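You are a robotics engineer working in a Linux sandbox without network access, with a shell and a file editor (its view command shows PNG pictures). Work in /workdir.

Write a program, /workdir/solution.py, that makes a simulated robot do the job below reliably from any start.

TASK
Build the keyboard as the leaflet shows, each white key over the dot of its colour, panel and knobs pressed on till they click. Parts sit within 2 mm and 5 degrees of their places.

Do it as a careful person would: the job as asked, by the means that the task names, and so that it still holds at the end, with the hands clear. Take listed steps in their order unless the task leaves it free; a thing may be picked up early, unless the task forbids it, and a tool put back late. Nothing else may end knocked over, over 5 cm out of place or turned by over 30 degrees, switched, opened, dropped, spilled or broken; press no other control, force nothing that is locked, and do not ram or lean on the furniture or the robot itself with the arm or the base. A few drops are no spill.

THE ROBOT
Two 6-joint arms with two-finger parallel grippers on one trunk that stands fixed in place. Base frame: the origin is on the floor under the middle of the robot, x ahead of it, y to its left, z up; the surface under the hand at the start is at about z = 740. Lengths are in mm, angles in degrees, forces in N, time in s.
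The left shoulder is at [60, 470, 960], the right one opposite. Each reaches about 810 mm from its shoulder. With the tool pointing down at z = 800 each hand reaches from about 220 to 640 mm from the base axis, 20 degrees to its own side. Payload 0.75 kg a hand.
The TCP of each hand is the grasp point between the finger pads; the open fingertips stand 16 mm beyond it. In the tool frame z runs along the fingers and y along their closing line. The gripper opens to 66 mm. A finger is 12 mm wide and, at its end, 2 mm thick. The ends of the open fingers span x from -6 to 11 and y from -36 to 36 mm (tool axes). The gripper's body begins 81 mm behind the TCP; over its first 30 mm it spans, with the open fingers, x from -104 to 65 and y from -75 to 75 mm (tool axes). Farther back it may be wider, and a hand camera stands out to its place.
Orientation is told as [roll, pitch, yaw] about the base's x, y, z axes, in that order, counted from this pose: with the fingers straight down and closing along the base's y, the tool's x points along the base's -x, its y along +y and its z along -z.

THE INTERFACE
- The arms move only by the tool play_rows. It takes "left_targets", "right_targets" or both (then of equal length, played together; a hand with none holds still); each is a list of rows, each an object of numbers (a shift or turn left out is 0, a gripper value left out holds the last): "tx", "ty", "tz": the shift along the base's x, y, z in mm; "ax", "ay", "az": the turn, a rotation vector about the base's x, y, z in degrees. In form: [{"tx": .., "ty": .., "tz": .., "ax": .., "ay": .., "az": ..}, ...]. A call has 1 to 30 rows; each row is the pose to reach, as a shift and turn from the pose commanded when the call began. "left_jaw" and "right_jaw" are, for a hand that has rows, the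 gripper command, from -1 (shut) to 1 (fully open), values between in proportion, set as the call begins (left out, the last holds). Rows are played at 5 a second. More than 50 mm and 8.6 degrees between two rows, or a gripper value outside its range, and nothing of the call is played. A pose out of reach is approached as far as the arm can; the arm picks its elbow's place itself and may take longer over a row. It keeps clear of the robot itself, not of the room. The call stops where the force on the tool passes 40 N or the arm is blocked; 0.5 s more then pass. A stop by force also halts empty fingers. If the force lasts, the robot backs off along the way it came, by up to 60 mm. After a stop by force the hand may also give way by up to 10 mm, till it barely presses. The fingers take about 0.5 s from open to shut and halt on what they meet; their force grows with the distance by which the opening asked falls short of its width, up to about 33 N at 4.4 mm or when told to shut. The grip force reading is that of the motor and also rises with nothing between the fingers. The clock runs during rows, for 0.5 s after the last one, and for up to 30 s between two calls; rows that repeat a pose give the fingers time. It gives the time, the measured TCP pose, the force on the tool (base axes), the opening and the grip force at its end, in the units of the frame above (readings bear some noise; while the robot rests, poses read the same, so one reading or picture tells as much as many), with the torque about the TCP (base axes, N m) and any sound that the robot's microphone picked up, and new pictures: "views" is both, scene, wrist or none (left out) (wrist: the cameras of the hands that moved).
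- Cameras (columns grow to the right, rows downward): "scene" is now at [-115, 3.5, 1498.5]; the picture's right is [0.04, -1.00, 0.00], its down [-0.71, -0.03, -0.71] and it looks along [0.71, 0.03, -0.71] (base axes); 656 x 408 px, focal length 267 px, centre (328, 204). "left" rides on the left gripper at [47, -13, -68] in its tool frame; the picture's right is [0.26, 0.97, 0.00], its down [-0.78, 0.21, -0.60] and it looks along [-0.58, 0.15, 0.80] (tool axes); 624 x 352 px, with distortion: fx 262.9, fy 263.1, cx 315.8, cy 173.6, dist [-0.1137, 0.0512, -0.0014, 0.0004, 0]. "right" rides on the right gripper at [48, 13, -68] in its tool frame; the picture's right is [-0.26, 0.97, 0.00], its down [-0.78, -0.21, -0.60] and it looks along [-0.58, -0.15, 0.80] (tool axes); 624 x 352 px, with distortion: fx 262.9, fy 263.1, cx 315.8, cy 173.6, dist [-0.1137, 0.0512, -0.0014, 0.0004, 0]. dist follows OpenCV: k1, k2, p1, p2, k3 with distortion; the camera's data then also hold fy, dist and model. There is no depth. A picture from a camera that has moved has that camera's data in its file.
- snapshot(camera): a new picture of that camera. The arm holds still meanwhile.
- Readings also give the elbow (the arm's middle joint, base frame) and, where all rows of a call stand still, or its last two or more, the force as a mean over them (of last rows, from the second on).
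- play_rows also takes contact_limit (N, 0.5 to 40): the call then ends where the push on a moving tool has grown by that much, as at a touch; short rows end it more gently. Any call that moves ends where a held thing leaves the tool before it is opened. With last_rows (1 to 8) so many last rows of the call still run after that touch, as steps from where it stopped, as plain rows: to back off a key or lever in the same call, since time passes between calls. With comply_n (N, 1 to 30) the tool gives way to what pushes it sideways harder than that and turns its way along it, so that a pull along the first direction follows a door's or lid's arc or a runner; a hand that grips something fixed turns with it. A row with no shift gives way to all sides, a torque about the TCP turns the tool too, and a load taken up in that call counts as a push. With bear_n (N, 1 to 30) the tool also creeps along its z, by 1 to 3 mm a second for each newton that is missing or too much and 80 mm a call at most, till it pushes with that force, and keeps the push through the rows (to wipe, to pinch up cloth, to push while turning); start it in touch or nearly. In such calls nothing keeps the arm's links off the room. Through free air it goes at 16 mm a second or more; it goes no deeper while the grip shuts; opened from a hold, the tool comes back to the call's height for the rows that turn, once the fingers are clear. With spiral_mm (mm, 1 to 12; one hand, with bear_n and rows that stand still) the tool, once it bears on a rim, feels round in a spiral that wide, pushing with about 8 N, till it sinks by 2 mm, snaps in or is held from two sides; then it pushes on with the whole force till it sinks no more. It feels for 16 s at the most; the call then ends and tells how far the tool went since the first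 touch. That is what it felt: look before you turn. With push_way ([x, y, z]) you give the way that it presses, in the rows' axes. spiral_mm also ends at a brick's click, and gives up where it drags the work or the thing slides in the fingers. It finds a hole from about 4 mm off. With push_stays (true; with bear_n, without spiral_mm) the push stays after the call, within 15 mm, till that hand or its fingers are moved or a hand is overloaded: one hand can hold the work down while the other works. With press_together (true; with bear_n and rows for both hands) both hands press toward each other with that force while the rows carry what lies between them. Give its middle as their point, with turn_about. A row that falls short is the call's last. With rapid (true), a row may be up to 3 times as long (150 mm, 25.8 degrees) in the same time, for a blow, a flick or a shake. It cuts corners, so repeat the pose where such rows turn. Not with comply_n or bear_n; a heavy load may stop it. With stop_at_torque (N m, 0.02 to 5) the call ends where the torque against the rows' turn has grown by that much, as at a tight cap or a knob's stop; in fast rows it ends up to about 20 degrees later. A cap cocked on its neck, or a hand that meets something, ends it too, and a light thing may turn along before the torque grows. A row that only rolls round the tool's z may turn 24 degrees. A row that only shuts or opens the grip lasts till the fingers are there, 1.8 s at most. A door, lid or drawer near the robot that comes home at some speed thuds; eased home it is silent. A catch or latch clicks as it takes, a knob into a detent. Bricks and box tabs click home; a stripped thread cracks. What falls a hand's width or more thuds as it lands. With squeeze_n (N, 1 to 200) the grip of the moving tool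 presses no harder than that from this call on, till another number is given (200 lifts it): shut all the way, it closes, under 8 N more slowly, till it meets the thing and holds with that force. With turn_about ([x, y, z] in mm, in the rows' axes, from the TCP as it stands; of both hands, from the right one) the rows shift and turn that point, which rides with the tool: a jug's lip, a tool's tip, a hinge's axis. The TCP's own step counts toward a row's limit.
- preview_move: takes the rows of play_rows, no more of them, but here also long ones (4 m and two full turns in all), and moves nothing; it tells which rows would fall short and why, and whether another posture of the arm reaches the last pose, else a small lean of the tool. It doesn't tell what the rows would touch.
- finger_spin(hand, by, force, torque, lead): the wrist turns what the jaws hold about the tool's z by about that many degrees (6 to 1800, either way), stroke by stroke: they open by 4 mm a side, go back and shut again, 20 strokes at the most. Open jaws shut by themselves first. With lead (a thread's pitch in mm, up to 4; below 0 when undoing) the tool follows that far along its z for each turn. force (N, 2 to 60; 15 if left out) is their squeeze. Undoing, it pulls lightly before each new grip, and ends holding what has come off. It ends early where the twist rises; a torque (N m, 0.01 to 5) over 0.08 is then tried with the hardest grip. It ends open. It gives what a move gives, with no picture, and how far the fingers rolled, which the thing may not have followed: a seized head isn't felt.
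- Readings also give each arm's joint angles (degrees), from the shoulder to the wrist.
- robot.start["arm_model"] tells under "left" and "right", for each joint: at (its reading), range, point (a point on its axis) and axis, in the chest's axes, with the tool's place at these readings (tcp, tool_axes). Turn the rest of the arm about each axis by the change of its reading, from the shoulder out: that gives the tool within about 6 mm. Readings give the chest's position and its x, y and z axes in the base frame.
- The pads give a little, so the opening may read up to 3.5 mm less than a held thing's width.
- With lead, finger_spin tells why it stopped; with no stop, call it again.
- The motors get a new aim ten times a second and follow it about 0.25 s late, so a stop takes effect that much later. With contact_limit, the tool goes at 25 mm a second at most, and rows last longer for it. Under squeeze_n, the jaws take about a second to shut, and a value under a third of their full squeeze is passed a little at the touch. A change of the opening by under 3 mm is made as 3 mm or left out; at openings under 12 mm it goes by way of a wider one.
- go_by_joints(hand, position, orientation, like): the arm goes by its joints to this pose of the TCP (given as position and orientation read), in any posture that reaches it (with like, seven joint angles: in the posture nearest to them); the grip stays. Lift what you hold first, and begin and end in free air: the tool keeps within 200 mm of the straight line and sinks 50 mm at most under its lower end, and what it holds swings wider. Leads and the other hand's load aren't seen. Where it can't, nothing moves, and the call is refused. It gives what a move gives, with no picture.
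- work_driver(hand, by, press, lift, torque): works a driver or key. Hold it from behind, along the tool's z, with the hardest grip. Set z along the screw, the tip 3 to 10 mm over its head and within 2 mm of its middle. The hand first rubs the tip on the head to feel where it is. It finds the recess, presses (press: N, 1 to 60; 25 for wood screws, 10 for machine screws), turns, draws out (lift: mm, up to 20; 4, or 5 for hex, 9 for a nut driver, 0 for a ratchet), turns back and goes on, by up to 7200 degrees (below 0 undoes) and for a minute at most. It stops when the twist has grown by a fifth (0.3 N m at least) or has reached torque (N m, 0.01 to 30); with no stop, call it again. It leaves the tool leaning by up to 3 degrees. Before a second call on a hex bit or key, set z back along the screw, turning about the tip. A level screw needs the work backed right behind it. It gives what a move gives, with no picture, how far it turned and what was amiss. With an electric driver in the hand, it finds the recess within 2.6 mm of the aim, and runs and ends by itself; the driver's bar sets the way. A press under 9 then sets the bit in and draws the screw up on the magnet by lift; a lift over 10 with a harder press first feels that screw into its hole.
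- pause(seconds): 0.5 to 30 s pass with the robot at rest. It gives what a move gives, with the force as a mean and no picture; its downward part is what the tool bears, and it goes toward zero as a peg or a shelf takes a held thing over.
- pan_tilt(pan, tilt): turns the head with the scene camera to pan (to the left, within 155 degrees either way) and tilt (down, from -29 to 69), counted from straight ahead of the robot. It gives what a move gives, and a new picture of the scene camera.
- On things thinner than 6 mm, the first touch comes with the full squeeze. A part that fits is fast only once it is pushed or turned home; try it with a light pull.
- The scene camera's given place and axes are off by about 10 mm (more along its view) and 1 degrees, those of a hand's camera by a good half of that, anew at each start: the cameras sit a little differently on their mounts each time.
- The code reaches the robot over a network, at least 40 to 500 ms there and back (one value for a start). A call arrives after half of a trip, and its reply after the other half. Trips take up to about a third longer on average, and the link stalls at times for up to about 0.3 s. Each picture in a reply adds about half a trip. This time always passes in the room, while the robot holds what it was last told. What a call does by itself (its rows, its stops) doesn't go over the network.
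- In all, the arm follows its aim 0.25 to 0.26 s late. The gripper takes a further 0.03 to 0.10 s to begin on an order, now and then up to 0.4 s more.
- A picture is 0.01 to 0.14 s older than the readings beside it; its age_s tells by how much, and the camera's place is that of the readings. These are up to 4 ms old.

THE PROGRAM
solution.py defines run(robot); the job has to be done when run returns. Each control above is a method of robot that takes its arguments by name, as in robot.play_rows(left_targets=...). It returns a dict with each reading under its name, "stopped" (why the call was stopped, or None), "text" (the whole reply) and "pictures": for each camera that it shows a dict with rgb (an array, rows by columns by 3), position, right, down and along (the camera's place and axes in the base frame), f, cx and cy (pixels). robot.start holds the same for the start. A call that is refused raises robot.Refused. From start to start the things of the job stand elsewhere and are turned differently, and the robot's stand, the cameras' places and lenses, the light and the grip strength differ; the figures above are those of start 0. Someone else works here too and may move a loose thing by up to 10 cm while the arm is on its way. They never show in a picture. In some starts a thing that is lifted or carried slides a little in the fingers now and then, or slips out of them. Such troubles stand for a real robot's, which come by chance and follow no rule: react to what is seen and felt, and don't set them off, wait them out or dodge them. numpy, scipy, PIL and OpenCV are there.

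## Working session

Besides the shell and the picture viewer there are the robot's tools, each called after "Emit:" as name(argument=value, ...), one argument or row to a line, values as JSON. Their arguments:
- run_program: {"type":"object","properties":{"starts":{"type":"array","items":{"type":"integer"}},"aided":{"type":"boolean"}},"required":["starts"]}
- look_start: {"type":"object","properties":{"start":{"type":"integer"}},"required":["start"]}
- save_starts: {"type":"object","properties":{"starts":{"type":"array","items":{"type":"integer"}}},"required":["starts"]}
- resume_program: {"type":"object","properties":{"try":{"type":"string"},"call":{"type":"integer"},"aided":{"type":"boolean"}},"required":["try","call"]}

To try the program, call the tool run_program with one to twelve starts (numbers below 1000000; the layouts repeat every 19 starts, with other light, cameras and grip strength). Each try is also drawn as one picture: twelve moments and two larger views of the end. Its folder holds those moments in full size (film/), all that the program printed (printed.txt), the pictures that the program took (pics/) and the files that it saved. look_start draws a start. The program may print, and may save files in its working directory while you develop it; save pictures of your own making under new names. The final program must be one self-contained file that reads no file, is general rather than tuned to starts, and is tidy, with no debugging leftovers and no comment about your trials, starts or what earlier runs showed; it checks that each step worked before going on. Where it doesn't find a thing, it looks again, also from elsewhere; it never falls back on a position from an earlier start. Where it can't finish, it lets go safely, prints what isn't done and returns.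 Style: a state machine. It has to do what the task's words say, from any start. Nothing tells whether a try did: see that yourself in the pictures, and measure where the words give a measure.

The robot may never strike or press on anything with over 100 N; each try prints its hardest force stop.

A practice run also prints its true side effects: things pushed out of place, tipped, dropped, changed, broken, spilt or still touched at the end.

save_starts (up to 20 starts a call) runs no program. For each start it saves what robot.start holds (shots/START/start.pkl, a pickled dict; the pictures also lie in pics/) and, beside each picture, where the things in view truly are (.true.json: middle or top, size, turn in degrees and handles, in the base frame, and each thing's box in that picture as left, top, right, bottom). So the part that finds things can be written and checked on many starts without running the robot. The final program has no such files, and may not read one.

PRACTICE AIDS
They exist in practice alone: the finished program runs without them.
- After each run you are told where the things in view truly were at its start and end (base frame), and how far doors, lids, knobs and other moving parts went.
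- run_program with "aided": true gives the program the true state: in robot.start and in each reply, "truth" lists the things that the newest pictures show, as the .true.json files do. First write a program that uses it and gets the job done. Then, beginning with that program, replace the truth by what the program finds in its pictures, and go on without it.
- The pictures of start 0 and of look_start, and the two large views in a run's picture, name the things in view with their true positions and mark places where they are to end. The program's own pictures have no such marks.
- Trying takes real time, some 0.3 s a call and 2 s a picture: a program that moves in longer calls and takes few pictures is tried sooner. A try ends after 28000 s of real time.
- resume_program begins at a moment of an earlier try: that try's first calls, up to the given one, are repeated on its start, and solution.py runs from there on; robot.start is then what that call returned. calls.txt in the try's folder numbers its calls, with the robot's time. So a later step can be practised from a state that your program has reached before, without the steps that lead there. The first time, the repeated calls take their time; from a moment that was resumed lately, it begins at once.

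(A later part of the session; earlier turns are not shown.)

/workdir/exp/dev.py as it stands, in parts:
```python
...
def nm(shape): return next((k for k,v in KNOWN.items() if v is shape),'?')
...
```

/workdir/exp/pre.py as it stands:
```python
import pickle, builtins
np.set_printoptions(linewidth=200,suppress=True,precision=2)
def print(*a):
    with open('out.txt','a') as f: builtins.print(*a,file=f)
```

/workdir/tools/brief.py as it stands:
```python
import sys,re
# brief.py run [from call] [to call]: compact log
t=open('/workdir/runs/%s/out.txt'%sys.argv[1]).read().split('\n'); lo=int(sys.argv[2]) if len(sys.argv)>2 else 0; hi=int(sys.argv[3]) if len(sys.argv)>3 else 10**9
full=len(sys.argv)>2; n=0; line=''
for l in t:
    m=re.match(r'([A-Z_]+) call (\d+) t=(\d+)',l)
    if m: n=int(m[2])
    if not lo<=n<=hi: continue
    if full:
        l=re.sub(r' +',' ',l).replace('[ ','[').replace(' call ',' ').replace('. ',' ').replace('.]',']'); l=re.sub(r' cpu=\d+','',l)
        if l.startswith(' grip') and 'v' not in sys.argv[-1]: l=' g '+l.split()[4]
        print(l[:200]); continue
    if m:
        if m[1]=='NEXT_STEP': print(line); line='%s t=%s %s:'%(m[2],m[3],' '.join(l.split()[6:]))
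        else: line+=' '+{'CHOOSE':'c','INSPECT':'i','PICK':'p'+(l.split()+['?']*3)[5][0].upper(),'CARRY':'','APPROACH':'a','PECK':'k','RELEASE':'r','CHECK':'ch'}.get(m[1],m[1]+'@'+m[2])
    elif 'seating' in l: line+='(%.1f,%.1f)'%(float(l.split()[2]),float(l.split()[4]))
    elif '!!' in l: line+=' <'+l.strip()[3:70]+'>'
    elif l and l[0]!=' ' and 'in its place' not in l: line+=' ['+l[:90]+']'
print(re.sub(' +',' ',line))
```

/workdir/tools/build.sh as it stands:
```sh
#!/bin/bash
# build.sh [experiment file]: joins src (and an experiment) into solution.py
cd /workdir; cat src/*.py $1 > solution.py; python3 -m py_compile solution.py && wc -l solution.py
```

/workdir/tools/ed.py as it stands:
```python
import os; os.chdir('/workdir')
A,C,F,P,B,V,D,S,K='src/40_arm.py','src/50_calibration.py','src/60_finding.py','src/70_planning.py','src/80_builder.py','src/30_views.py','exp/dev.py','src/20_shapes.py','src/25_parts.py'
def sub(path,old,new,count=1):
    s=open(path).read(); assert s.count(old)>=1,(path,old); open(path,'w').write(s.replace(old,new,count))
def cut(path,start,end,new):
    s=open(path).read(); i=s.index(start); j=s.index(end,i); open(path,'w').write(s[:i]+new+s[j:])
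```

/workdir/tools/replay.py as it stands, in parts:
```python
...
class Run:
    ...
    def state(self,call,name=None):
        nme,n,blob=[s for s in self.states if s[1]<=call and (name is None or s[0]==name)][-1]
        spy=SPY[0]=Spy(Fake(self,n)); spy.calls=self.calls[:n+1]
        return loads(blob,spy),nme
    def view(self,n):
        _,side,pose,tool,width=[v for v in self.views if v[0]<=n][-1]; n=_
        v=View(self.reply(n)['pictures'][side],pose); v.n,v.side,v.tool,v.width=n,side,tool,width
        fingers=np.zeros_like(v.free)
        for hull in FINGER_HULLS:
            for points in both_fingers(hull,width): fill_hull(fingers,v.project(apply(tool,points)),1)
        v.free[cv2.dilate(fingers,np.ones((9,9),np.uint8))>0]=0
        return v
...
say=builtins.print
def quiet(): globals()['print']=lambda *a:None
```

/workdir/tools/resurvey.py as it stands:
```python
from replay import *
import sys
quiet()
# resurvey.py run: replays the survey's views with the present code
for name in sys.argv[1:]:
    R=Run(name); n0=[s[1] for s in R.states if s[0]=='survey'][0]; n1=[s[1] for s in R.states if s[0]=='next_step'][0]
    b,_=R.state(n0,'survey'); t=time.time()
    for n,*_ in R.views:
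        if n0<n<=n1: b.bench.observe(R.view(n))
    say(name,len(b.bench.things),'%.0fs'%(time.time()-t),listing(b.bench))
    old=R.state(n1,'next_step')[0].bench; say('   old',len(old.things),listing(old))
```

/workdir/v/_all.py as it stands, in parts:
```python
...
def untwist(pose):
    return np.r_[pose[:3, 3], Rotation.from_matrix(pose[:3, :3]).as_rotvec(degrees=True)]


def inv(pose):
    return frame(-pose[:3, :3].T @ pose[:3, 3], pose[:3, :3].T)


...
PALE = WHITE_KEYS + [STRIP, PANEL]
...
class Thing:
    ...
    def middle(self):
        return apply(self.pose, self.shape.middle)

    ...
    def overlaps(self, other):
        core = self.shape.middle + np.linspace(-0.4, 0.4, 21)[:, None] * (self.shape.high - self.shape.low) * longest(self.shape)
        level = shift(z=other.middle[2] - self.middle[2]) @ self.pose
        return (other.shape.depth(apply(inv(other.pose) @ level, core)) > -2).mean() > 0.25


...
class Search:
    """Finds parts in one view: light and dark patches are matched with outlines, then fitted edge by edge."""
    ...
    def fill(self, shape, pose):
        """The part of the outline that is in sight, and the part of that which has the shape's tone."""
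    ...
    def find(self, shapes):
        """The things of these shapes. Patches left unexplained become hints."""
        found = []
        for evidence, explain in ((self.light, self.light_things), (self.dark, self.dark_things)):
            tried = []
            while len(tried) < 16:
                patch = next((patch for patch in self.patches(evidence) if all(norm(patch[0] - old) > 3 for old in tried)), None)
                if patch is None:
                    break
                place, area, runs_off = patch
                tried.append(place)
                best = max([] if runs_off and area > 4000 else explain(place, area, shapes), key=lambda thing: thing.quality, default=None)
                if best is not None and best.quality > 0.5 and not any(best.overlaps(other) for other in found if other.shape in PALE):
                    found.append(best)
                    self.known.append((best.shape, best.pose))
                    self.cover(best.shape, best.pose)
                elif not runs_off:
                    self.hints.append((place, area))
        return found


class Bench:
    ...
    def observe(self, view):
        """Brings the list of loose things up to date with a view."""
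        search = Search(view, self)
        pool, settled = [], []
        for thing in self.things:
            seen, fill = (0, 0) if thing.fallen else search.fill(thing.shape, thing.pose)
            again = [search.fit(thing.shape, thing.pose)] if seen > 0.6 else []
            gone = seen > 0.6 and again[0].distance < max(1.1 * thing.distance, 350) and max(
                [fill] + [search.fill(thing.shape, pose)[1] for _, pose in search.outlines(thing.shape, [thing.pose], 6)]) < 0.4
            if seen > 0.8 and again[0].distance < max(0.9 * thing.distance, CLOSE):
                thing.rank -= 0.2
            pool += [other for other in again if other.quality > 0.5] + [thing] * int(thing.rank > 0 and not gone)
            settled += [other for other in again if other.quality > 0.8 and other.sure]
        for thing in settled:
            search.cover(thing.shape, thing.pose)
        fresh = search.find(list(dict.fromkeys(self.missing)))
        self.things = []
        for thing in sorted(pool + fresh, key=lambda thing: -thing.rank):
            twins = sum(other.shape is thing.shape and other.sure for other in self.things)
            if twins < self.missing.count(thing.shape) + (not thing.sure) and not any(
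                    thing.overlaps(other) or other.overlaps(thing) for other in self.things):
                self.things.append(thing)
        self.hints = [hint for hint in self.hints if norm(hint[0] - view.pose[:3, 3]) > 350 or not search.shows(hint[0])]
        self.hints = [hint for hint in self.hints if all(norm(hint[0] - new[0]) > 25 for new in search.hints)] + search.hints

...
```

```bash
cd /workdir/tools && cat > /tmp/e7.py <<'E'
import sys; sys.path.insert(0,'/workdir/tools')
from replay import *
quiet()
R=Run('030_start184'); b,_=R.state(23,'survey')
for n,*_ in R.views:
    if 23<n<45: b.bench.observe(R.view(n))
def d(t): return (nm(t.shape),t.sure,np.round(untwist(inv(b.bench.case)@t.pose)).tolist(),round(float(t.quality),2),round(t.rank,2))
for t in b.bench.things:
    if t.middle[1]<-500: say(d(t))
f=Search.fit
def fit(s,*a,**k):
    t=f(s,*a,**k)
    if t.middle[1]<-520 and t.quality>.4: say('   fit',d(t),s.fill(t.shape,t.pose))
    return t
Search.fit=fit
b.bench.observe(R.view(45))
E
python3 /tmp/e7.py
```

```text
('knob', True, [144.0, -337.0, -11.0, 0.0, -0.0, -0.0], 0.92, np.float64(0.79))
('knob', True, [-17.0, -389.0, -20.0, 0.0, -0.0, -0.0], 0.79, np.float64(0.66))
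('pink', False, [-72.0, -363.0, -7.0, 89.0, -3.0, 4.0], 0.73, np.float64(0.41))
   fit ('knob', True, [-18.0, -389.0, -19.0, -1.0, -0.0, -0.0], 0.78, np.float64(0.78)) (np.float64(1.0), np.float64(0.8882907133243607))
   fit ('pink', False, [-73.0, -364.0, -4.0, 91.0, 0.0, 1.0], 0.57, np.float64(0.37)) (np.float64(0.6309523809523809), np.float64(0.8708223807735637))
   fit ('green', False, [-72.0, -368.0, 1.0, 82.0, -3.0, 2.0], 0.52, np.float64(0.31)) (np.float64(0.6070038910505836), np.float64(0.882420091324201))
   fit ('purple', False, [-72.0, -384.0, 3.0, -99.0, -2.0, -3.0], 0.44, np.float64(0.23)) (np.float64(0.5992217898832685), np.float64(0.8895281933256617))
   fit ('red', False, [-72.0, -367.0, -0.0, 82.0, -2.0, 2.0], 0.53, np.float64(0.33)) (np.float64(0.6108949416342413), np.float64(0.8895281933256617))
   fit ('yellow', False, [-72.0, -383.0, 1.0, -99.0, -2.0, -3.0], 0.45, np.float64(0.24)) (np.float64(0.6108949416342413), np.float64(0.8977932636469221))
   fit ('knob', True, [-18.0, -389.0, -19.0, -1.0, -0.0, -0.0], 0.8, np.float64(0.8)) (np.float64(1.0), np.float64(0.8921875))
   fit ('black', True, [-68.0, -358.0, -17.0, 10.0, 2.0, 3.0], 0.54, np.float64(0.54)) (np.float64(0.8724137931034482), np.float64(0.8960176991150443))
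   fit ('black', True, [10.0, -360.0, -18.0, -3.0, -7.0, 176.0], 0.56, np.float64(0.56)) (np.float64(1.0), np.float64(0.8650168728908887))
   fit ('black', True, [-58.0, -350.0, -11.0, 90.0, 0.0, -0.0], 0.72, np.float64(0.71)) (np.float64(1.0), np.float64(0.9770531400966184))
   fit ('black', True, [-1.0, -349.0, -12.0, 3.0, 127.0, -127.0], 0.75, np.float64(0.74)) (np.float64(1.0), np.float64(0.9486873508353222))
   fit ('black', True, [10.0, -376.0, -12.0, -0.0, 127.0, 127.0], 0.89, np.float64(0.88)) (np.float64(1.0), np.float64(0.952561669829222))
   fit ('black', True, [-48.0, -376.0, -13.0, -90.0, 0.0, 0.0], 0.89, np.float64(0.88)) (np.float64(1.0), np.float64(0.9566003616636528))
   fit ('black', True, [-30.0, -360.0, -20.0, -1.0, -0.0, -180.0], 0.51, np.float64(0.5)) (np.float64(0.696551724137931), np.float64(0.956989247311828))
   fit ('black', True, [-80.0, -362.0, -19.0, -6.0, -2.0, -5.0], 0.52, np.float64(0.51)) (np.float64(0.7), np.float64(0.9619952494061758))
   fit ('black', True, [-88.0, -349.0, -12.0, 90.0, -0.0, 0.0], 0.58, np.float64(0.56)) (np.float64(0.6517241379310345), np.float64(0.9508547008547008))
   fit ('black', True, [-30.0, -349.0, -12.0, 0.0, 127.0, -127.0], 0.62, np.float64(0.6)) (np.float64(0.7310344827586207), np.float64(0.9508547008547008))
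   fit ('black', True, [-81.0, -376.0, -12.0, -90.0, -0.0, -1.0], 0.51, np.float64(0.5)) (np.float64(0.7310344827586207), np.float64(0.956989247311828))
   fit ('black', True, [-24.0, -376.0, -11.0, -2.0, 126.0, 125.0], 0.7, np.float64(0.68)) (np.float64(0.8), np.float64(0.9195710455764075))
   fit ('knob', True, [-63.0, -359.0, -8.0, 69.0, 67.0, 68.0], 0.46, np.float64(0.44)) (np.float64(1.0), np.float64(0.9670781893004116))
   fit ('knob', True, [-62.0, -360.0, -8.0, 69.0, 70.0, 70.0], 0.49, np.float64(0.47)) (np.float64(1.0), np.float64(0.9911504424778761))
```

```bash
cd /workdir/tools && python3 - <<'E'
from ed import *
sub(F,''' and not any(best.overlaps(other) for other in found if other.shape in PALE):
''',''':
''')
sub(F,'''        for thing in sorted(pool + fresh, key=lambda thing: -thing.rank):
''','''        for thing in sorted(pool + fresh, key=lambda thing: -thing.rank - 0.5 * (thing.shape in PALE)):
''')
sub(F,'''        """Brings the list of loose things up to date with a view."""
''','''        """Brings the list of loose things up to date with a view. A pale part outranks a black one that may be its shadow."""
''')
E
python3 resurvey.py 030_start184; cd ..; tools/build.sh "exp/pre.py exp/dev.py"
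```

```text
030_start184 19 41s panel(186,274 q0.93) purple(-35,247 q0.96) yellow(-77,19 q0.96) red(-35,304 q0.86) strip(190,-228 q0.80) blue(-33,-258 q0.71) teal?(-43,421 q0.83) orange(-34,-204 q0.90) green(51,-327 q0.58) pink?(-43,-371 q0.73) black(96,232 q1.00) black(96,275 q1.00) knob(-18,-389 q0.80) knob(144,-337 q0.92) knob(-10,-145 q0.87) wheel(105,-299 q0.81) black(-101,165 q0.91) black(-11,488 q0.82) black(68,411 q0.85)
   old 14 black(96,232 q1.00) black(96,275 q1.00) panel(186,274 q0.93) purple(-35,247 q0.96) red(-35,304 q0.86) knob(-10,-145 q0.87) wheel(105,-299 q0.81) black(-101,165 q0.91) knob(144,-338 q0.90) black(-11,488 q0.82) black(68,411 q0.85) strip(191,-227 q0.65) yellow(-77,18 q0.86) teal?(-43,421 q0.83)
2380 solution.py
```

Emit:
run_program(
  starts=[184,1020],
)

```text
start 184: the program ran to its end; ended at 1750 s after 621 calls; force stops 0; side effects: none; picture: runs/034_start184/film.png
truly, at the start (base frame, mm): red dot piano key middle [405.0, 120.0, 757.0], turned -93.0 degrees; black piano key middle [340.0, -19.0, 762.0], turned 2.0 degrees; orange dot piano key middle [405.0, -385.0, 757.0], turned -90.0 degrees; black piano key middle [537.0, 48.0, 762.0], turned -92.0 degrees; yellow dot piano key middle [363.0, -164.0, 757.0], turned -22.0 degrees; green dot piano key middle [493.0, -498.0, 757.0], turned 179.0 degrees; black piano key middle [537.0, 91.0, 762.0], turned -91.0 degrees; teal dot piano key middle [396.0, 237.0, 748.0], turned 96.0 degrees; black piano key middle [429.0, 304.0, 753.0], turned 83.0 degrees; blue dot piano key middle [405.0, -440.0, 757.0], turned -90.0 degrees; black piano key middle [506.0, 228.0, 760.0], turned 26.0 degrees; purple dot piano key middle [405.0, 65.0, 757.0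], turned -87.0 degrees; pink dot piano key middle [394.0, -552.0, 751.0], turned -89.0 degrees; contact strip middle [630.0, -410.0, 761.0], turned -90.0 degrees; modulation wheel middle [544.0, -480.0, 771.0], turned -90.0 degrees; control panel middle [627.0, 90.0, 761.0], turned -90.0 degrees
truly, at the end (base frame, mm): red dot piano key middle [490.0, -101.0, 777.0], turned -90.0 degrees; black piano key middle [515.0, -111.0, 782.0], turned -90.0 degrees; orange dot piano key middle [490.0, -124.0, 777.0], turned -90.0 degrees; black piano key middle [515.0, -180.0, 782.0], turned -90.0 degrees; yellow dot piano key middle [491.0, -148.0, 777.0], turned -90.0 degrees; green dot piano key middle [490.0, -171.0, 777.0], turned -90.0 degrees; black piano key middle [514.0, -234.0, 782.0], turned -90.0 degrees; teal dot piano key middle [490.0, -195.0, 777.0], turned -90.0 degrees; black piano key middle [515.0, -207.0, 782.0], turned -90.0 degrees; blue dot piano key middle [490.0, -219.0, 777.0], turned -90.0 degrees; black piano key middle [515.0, -139.0, 782.0], turned -91.0 degrees; purple dot piano key middle [490.0, -242.0, 777.0], turned -90.0 degrees; pink dot piano key middle [490.0, -266.0, 777.0], turned -90.0 degrees; modulation wheel middle [476.0, -60.0, 783.0], turned 90.0 degrees; control panel middle [560.0, -184.0, 791.0], turned -90.0 degrees; ribbed knob middle [570.0, -184.0, 805.0], turned 83.0 degrees

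start 1020: the program ran to its end; ended at 1881 s after 608 calls; force stops 1, the hardest at 40 N; side effects: none; picture: runs/034_start1020/film.png
truly, at the start (base frame, mm): red dot piano key middle [405.0, 120.0, 757.0], turned -93.0 degrees; black piano key middle [340.0, -19.0, 762.0], turned 2.0 degrees; orange dot piano key middle [405.0, -385.0, 757.0], turned -90.0 degrees; black piano key middle [537.0, 48.0, 762.0], turned -92.0 degrees; yellow dot piano key middle [363.0, -164.0, 757.0], turned -22.0 degrees; green dot piano key middle [493.0, -498.0, 757.0], turned 179.0 degrees; black piano key middle [537.0, 91.0, 762.0], turned -91.0 degrees; teal dot piano key middle [396.0, 237.0, 748.0], turned 96.0 degrees; black piano key middle [429.0, 304.0, 753.0], turned 83.0 degrees; blue dot piano key middle [405.0, -440.0, 757.0], turned -90.0 degrees; black piano key middle [506.0, 228.0, 760.0], turned 26.0 degrees; purple dot piano key middle [405.0, 65.0, 757.0], turned -87.0 degrees; pink dot piano key middle [394.0, -552.0, 751.0], turned -89.0 degrees; contact strip middle [630.0, -410.0, 761.0], turned -90.0 degrees; modulation wheel middle [544.0, -480.0, 771.0], turned -90.0 degrees; control panel middle [627.0, 90.0, 761.0], turned -90.0 degrees
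truly, at the end (base frame, mm): red dot piano key middle [490.0, -99.0, 777.0], turned -90.0 degrees; black piano key middle [515.0, -108.0, 782.0], turned -90.0 degrees; orange dot piano key middle [490.0, -123.0, 777.0], turned -90.0 degrees; black piano key middle [515.0, -178.0, 782.0], turned -91.0 degrees; yellow dot piano key middle [490.0, -146.0, 777.0], turned -90.0 degrees; green dot piano key middle [491.0, -169.0, 777.0], turned -90.0 degrees; black piano key middle [515.0, -136.0, 782.0], turned -90.0 degrees; teal dot piano key middle [490.0, -193.0, 777.0], turned -90.0 degrees; black piano key middle [514.0, -231.0, 782.0], turned -90.0 degrees; blue dot piano key middle [490.0, -216.0, 777.0], turned -90.0 degrees; black piano key middle [514.0, -205.0, 782.0], turned -91.0 degrees; purple dot piano key middle [490.0, -240.0, 777.0], turned -90.0 degrees; pink dot piano key middle [490.0, -263.0, 777.0], turned -90.0 degrees; modulation wheel middle [476.0, -59.0, 783.0], turned 90.0 degrees; control panel middle [560.0, -182.0, 791.0], turned -90.0 degrees; ribbed knob middle [570.0, -122.0, 805.0], turned 82.0 degrees
```

```bash
cd /workdir; sed -n 43,200p src/25_parts.py; grep -n "STEPS\b" -B3 -A12 src/70_planning.py | head -80
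```

```text
WHEEL = Shape([cylinder(0, 0, 19.8, -6.7, 6.7, turn('x', 90), 32), cylinder(0, 0, 3, -14, 14, turn('x', 90), 12)], tone=-1)
12-        self.slots = np.array([shift(*place) @ turn('z', yaw) for yaw in yaws])
13-
14-
15:STEPS = [Step('contact strip', STRIP, (73, 0, 0), 24, 8, leeway=1.8),
16-         *[Step(f'{colour} key', key, (20, y, RAIL_Z), 17, PIN_Z - RAIL_Z) for colour, key, y in
17-           zip(('red', 'orange', 'yellow', 'green', 'teal', 'blue', 'purple', 'pink'), WHITE_KEYS, FRONT_PINS)],
18-         *[Step(f'black key {k + 1}', BLACK_KEY, (44, y, RAIL_Z), 17, PIN_Z - RAIL_Z) for k, y in enumerate(BLACK_PINS)],
19-         Step('wheel', WHEEL, (33.7, 122.3, 22.5), 26, 9, (0, 180)),
20-         Step('panel', PANEL, (128, 0, DECK_Z), 24, 20.2, forces=(10, 16, 22, 27, 32)),
21-         *[Step(f'knob {k + 1}', KNOB, (128, y, 35.5), 13.5, 11.8, range(0, 360, 15), (6, 11, 16, 22, 28)) for k, y in enumerate(SHAFTS)]]
22-
23-PRESS_POINTS = {PANEL: [(2, 30), (2, -30)]}
24-
25-
26-def seating(shape, pose):
27-    """How far a part with this pose in its slot's frame is off sideways, and how high its highest end stands."""
```

```bash
cd /workdir/tools && python3 odd.py 034 200; cat odd.py
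```

```text
== 034_start1020 19 placed 
   60 t=241 red key: c i c i pL  HAND_OVER@70  STAGE@80 c i c i pR  STAGE@97 c i c FIND@104 c i pL  HAND_OVER@116  STAGE@126 c i pR  a k(1.0,7.2) r ch(0.8,-0.0) DONE@148
   270 t=900 pink key: c i pR  HAND_OVER@279  STAGE@290 c i pR  a k(0.6,8.3) r ch(0.4,-0.4) DONE@316
   491 t=1572 panel: c i pL  STAGE@499 <503 stopped in row 1 (left hand): the force on the tool passed its > [stopped: stopped in row 1 (left hand): the force on the tool passed its limit at 40 N (the] B
== 034_start184 19 placed 
   153 t=498 teal key: c i pR  HAND_OVER@161  STAGE@173 c i c i pL  HAND_OVER@188  STAGE@198 c i pR  a k(0.3,7.8)(0.4,2.3) r ch(0.5,-0.1) DONE@221
   250 t=783 purple key: c i pR  a k(6.2,21.6) k(4.7,21.7) k(3.8,22.2) k(8.7,17.3) k(2.2,17.8) k(1.9,15.3) k(0.7,8.1)(0.6,3.3) r ch(0.5,-0.1) DONE@291
   291 t=868 pink key: c i pR c i c FIND@301 c i pL  STAGE@310 c i pR  a k(0.7,8.5) r ch(0.2,-0.1) DONE@332
import sys,subprocess,re,glob
# odd.py RUNNO: only the steps that did not go the plain way
for d in sorted(glob.glob('/workdir/runs/%s_*'%sys.argv[1])):
    r=d.split('/')[-1]; L=subprocess.run(['python3','/workdir/tools/brief.py',r],capture_output=True,text=True).stdout.split('\n')
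    print('==',r,open(d+'/out.txt').read().count('is in its place'),'placed',L[0][:200] if len(L[0])>30 else '')
    for l in L[1:]:
        s=re.sub(r'\([^)]*\)|@\d+| <heard[^>]*(click|snap)[^>]*>| <\d+ heard[^>]*(click|snap)[^>]*>','',l).split(':',1)[-1].strip(); s=re.sub(' +',' ',s)
        if not re.fullmatch(r'c i p. (STAGE c i p. )?a k (k )?(k )?r (PRESS )?ch DONE|FINISH END|',s): print('  ',re.sub(r'ch(\([^)]*\))+',lambda m:'ch'+m[1],l)[:int(sys.argv[2]) if len(sys.argv)>2 else 420])
```

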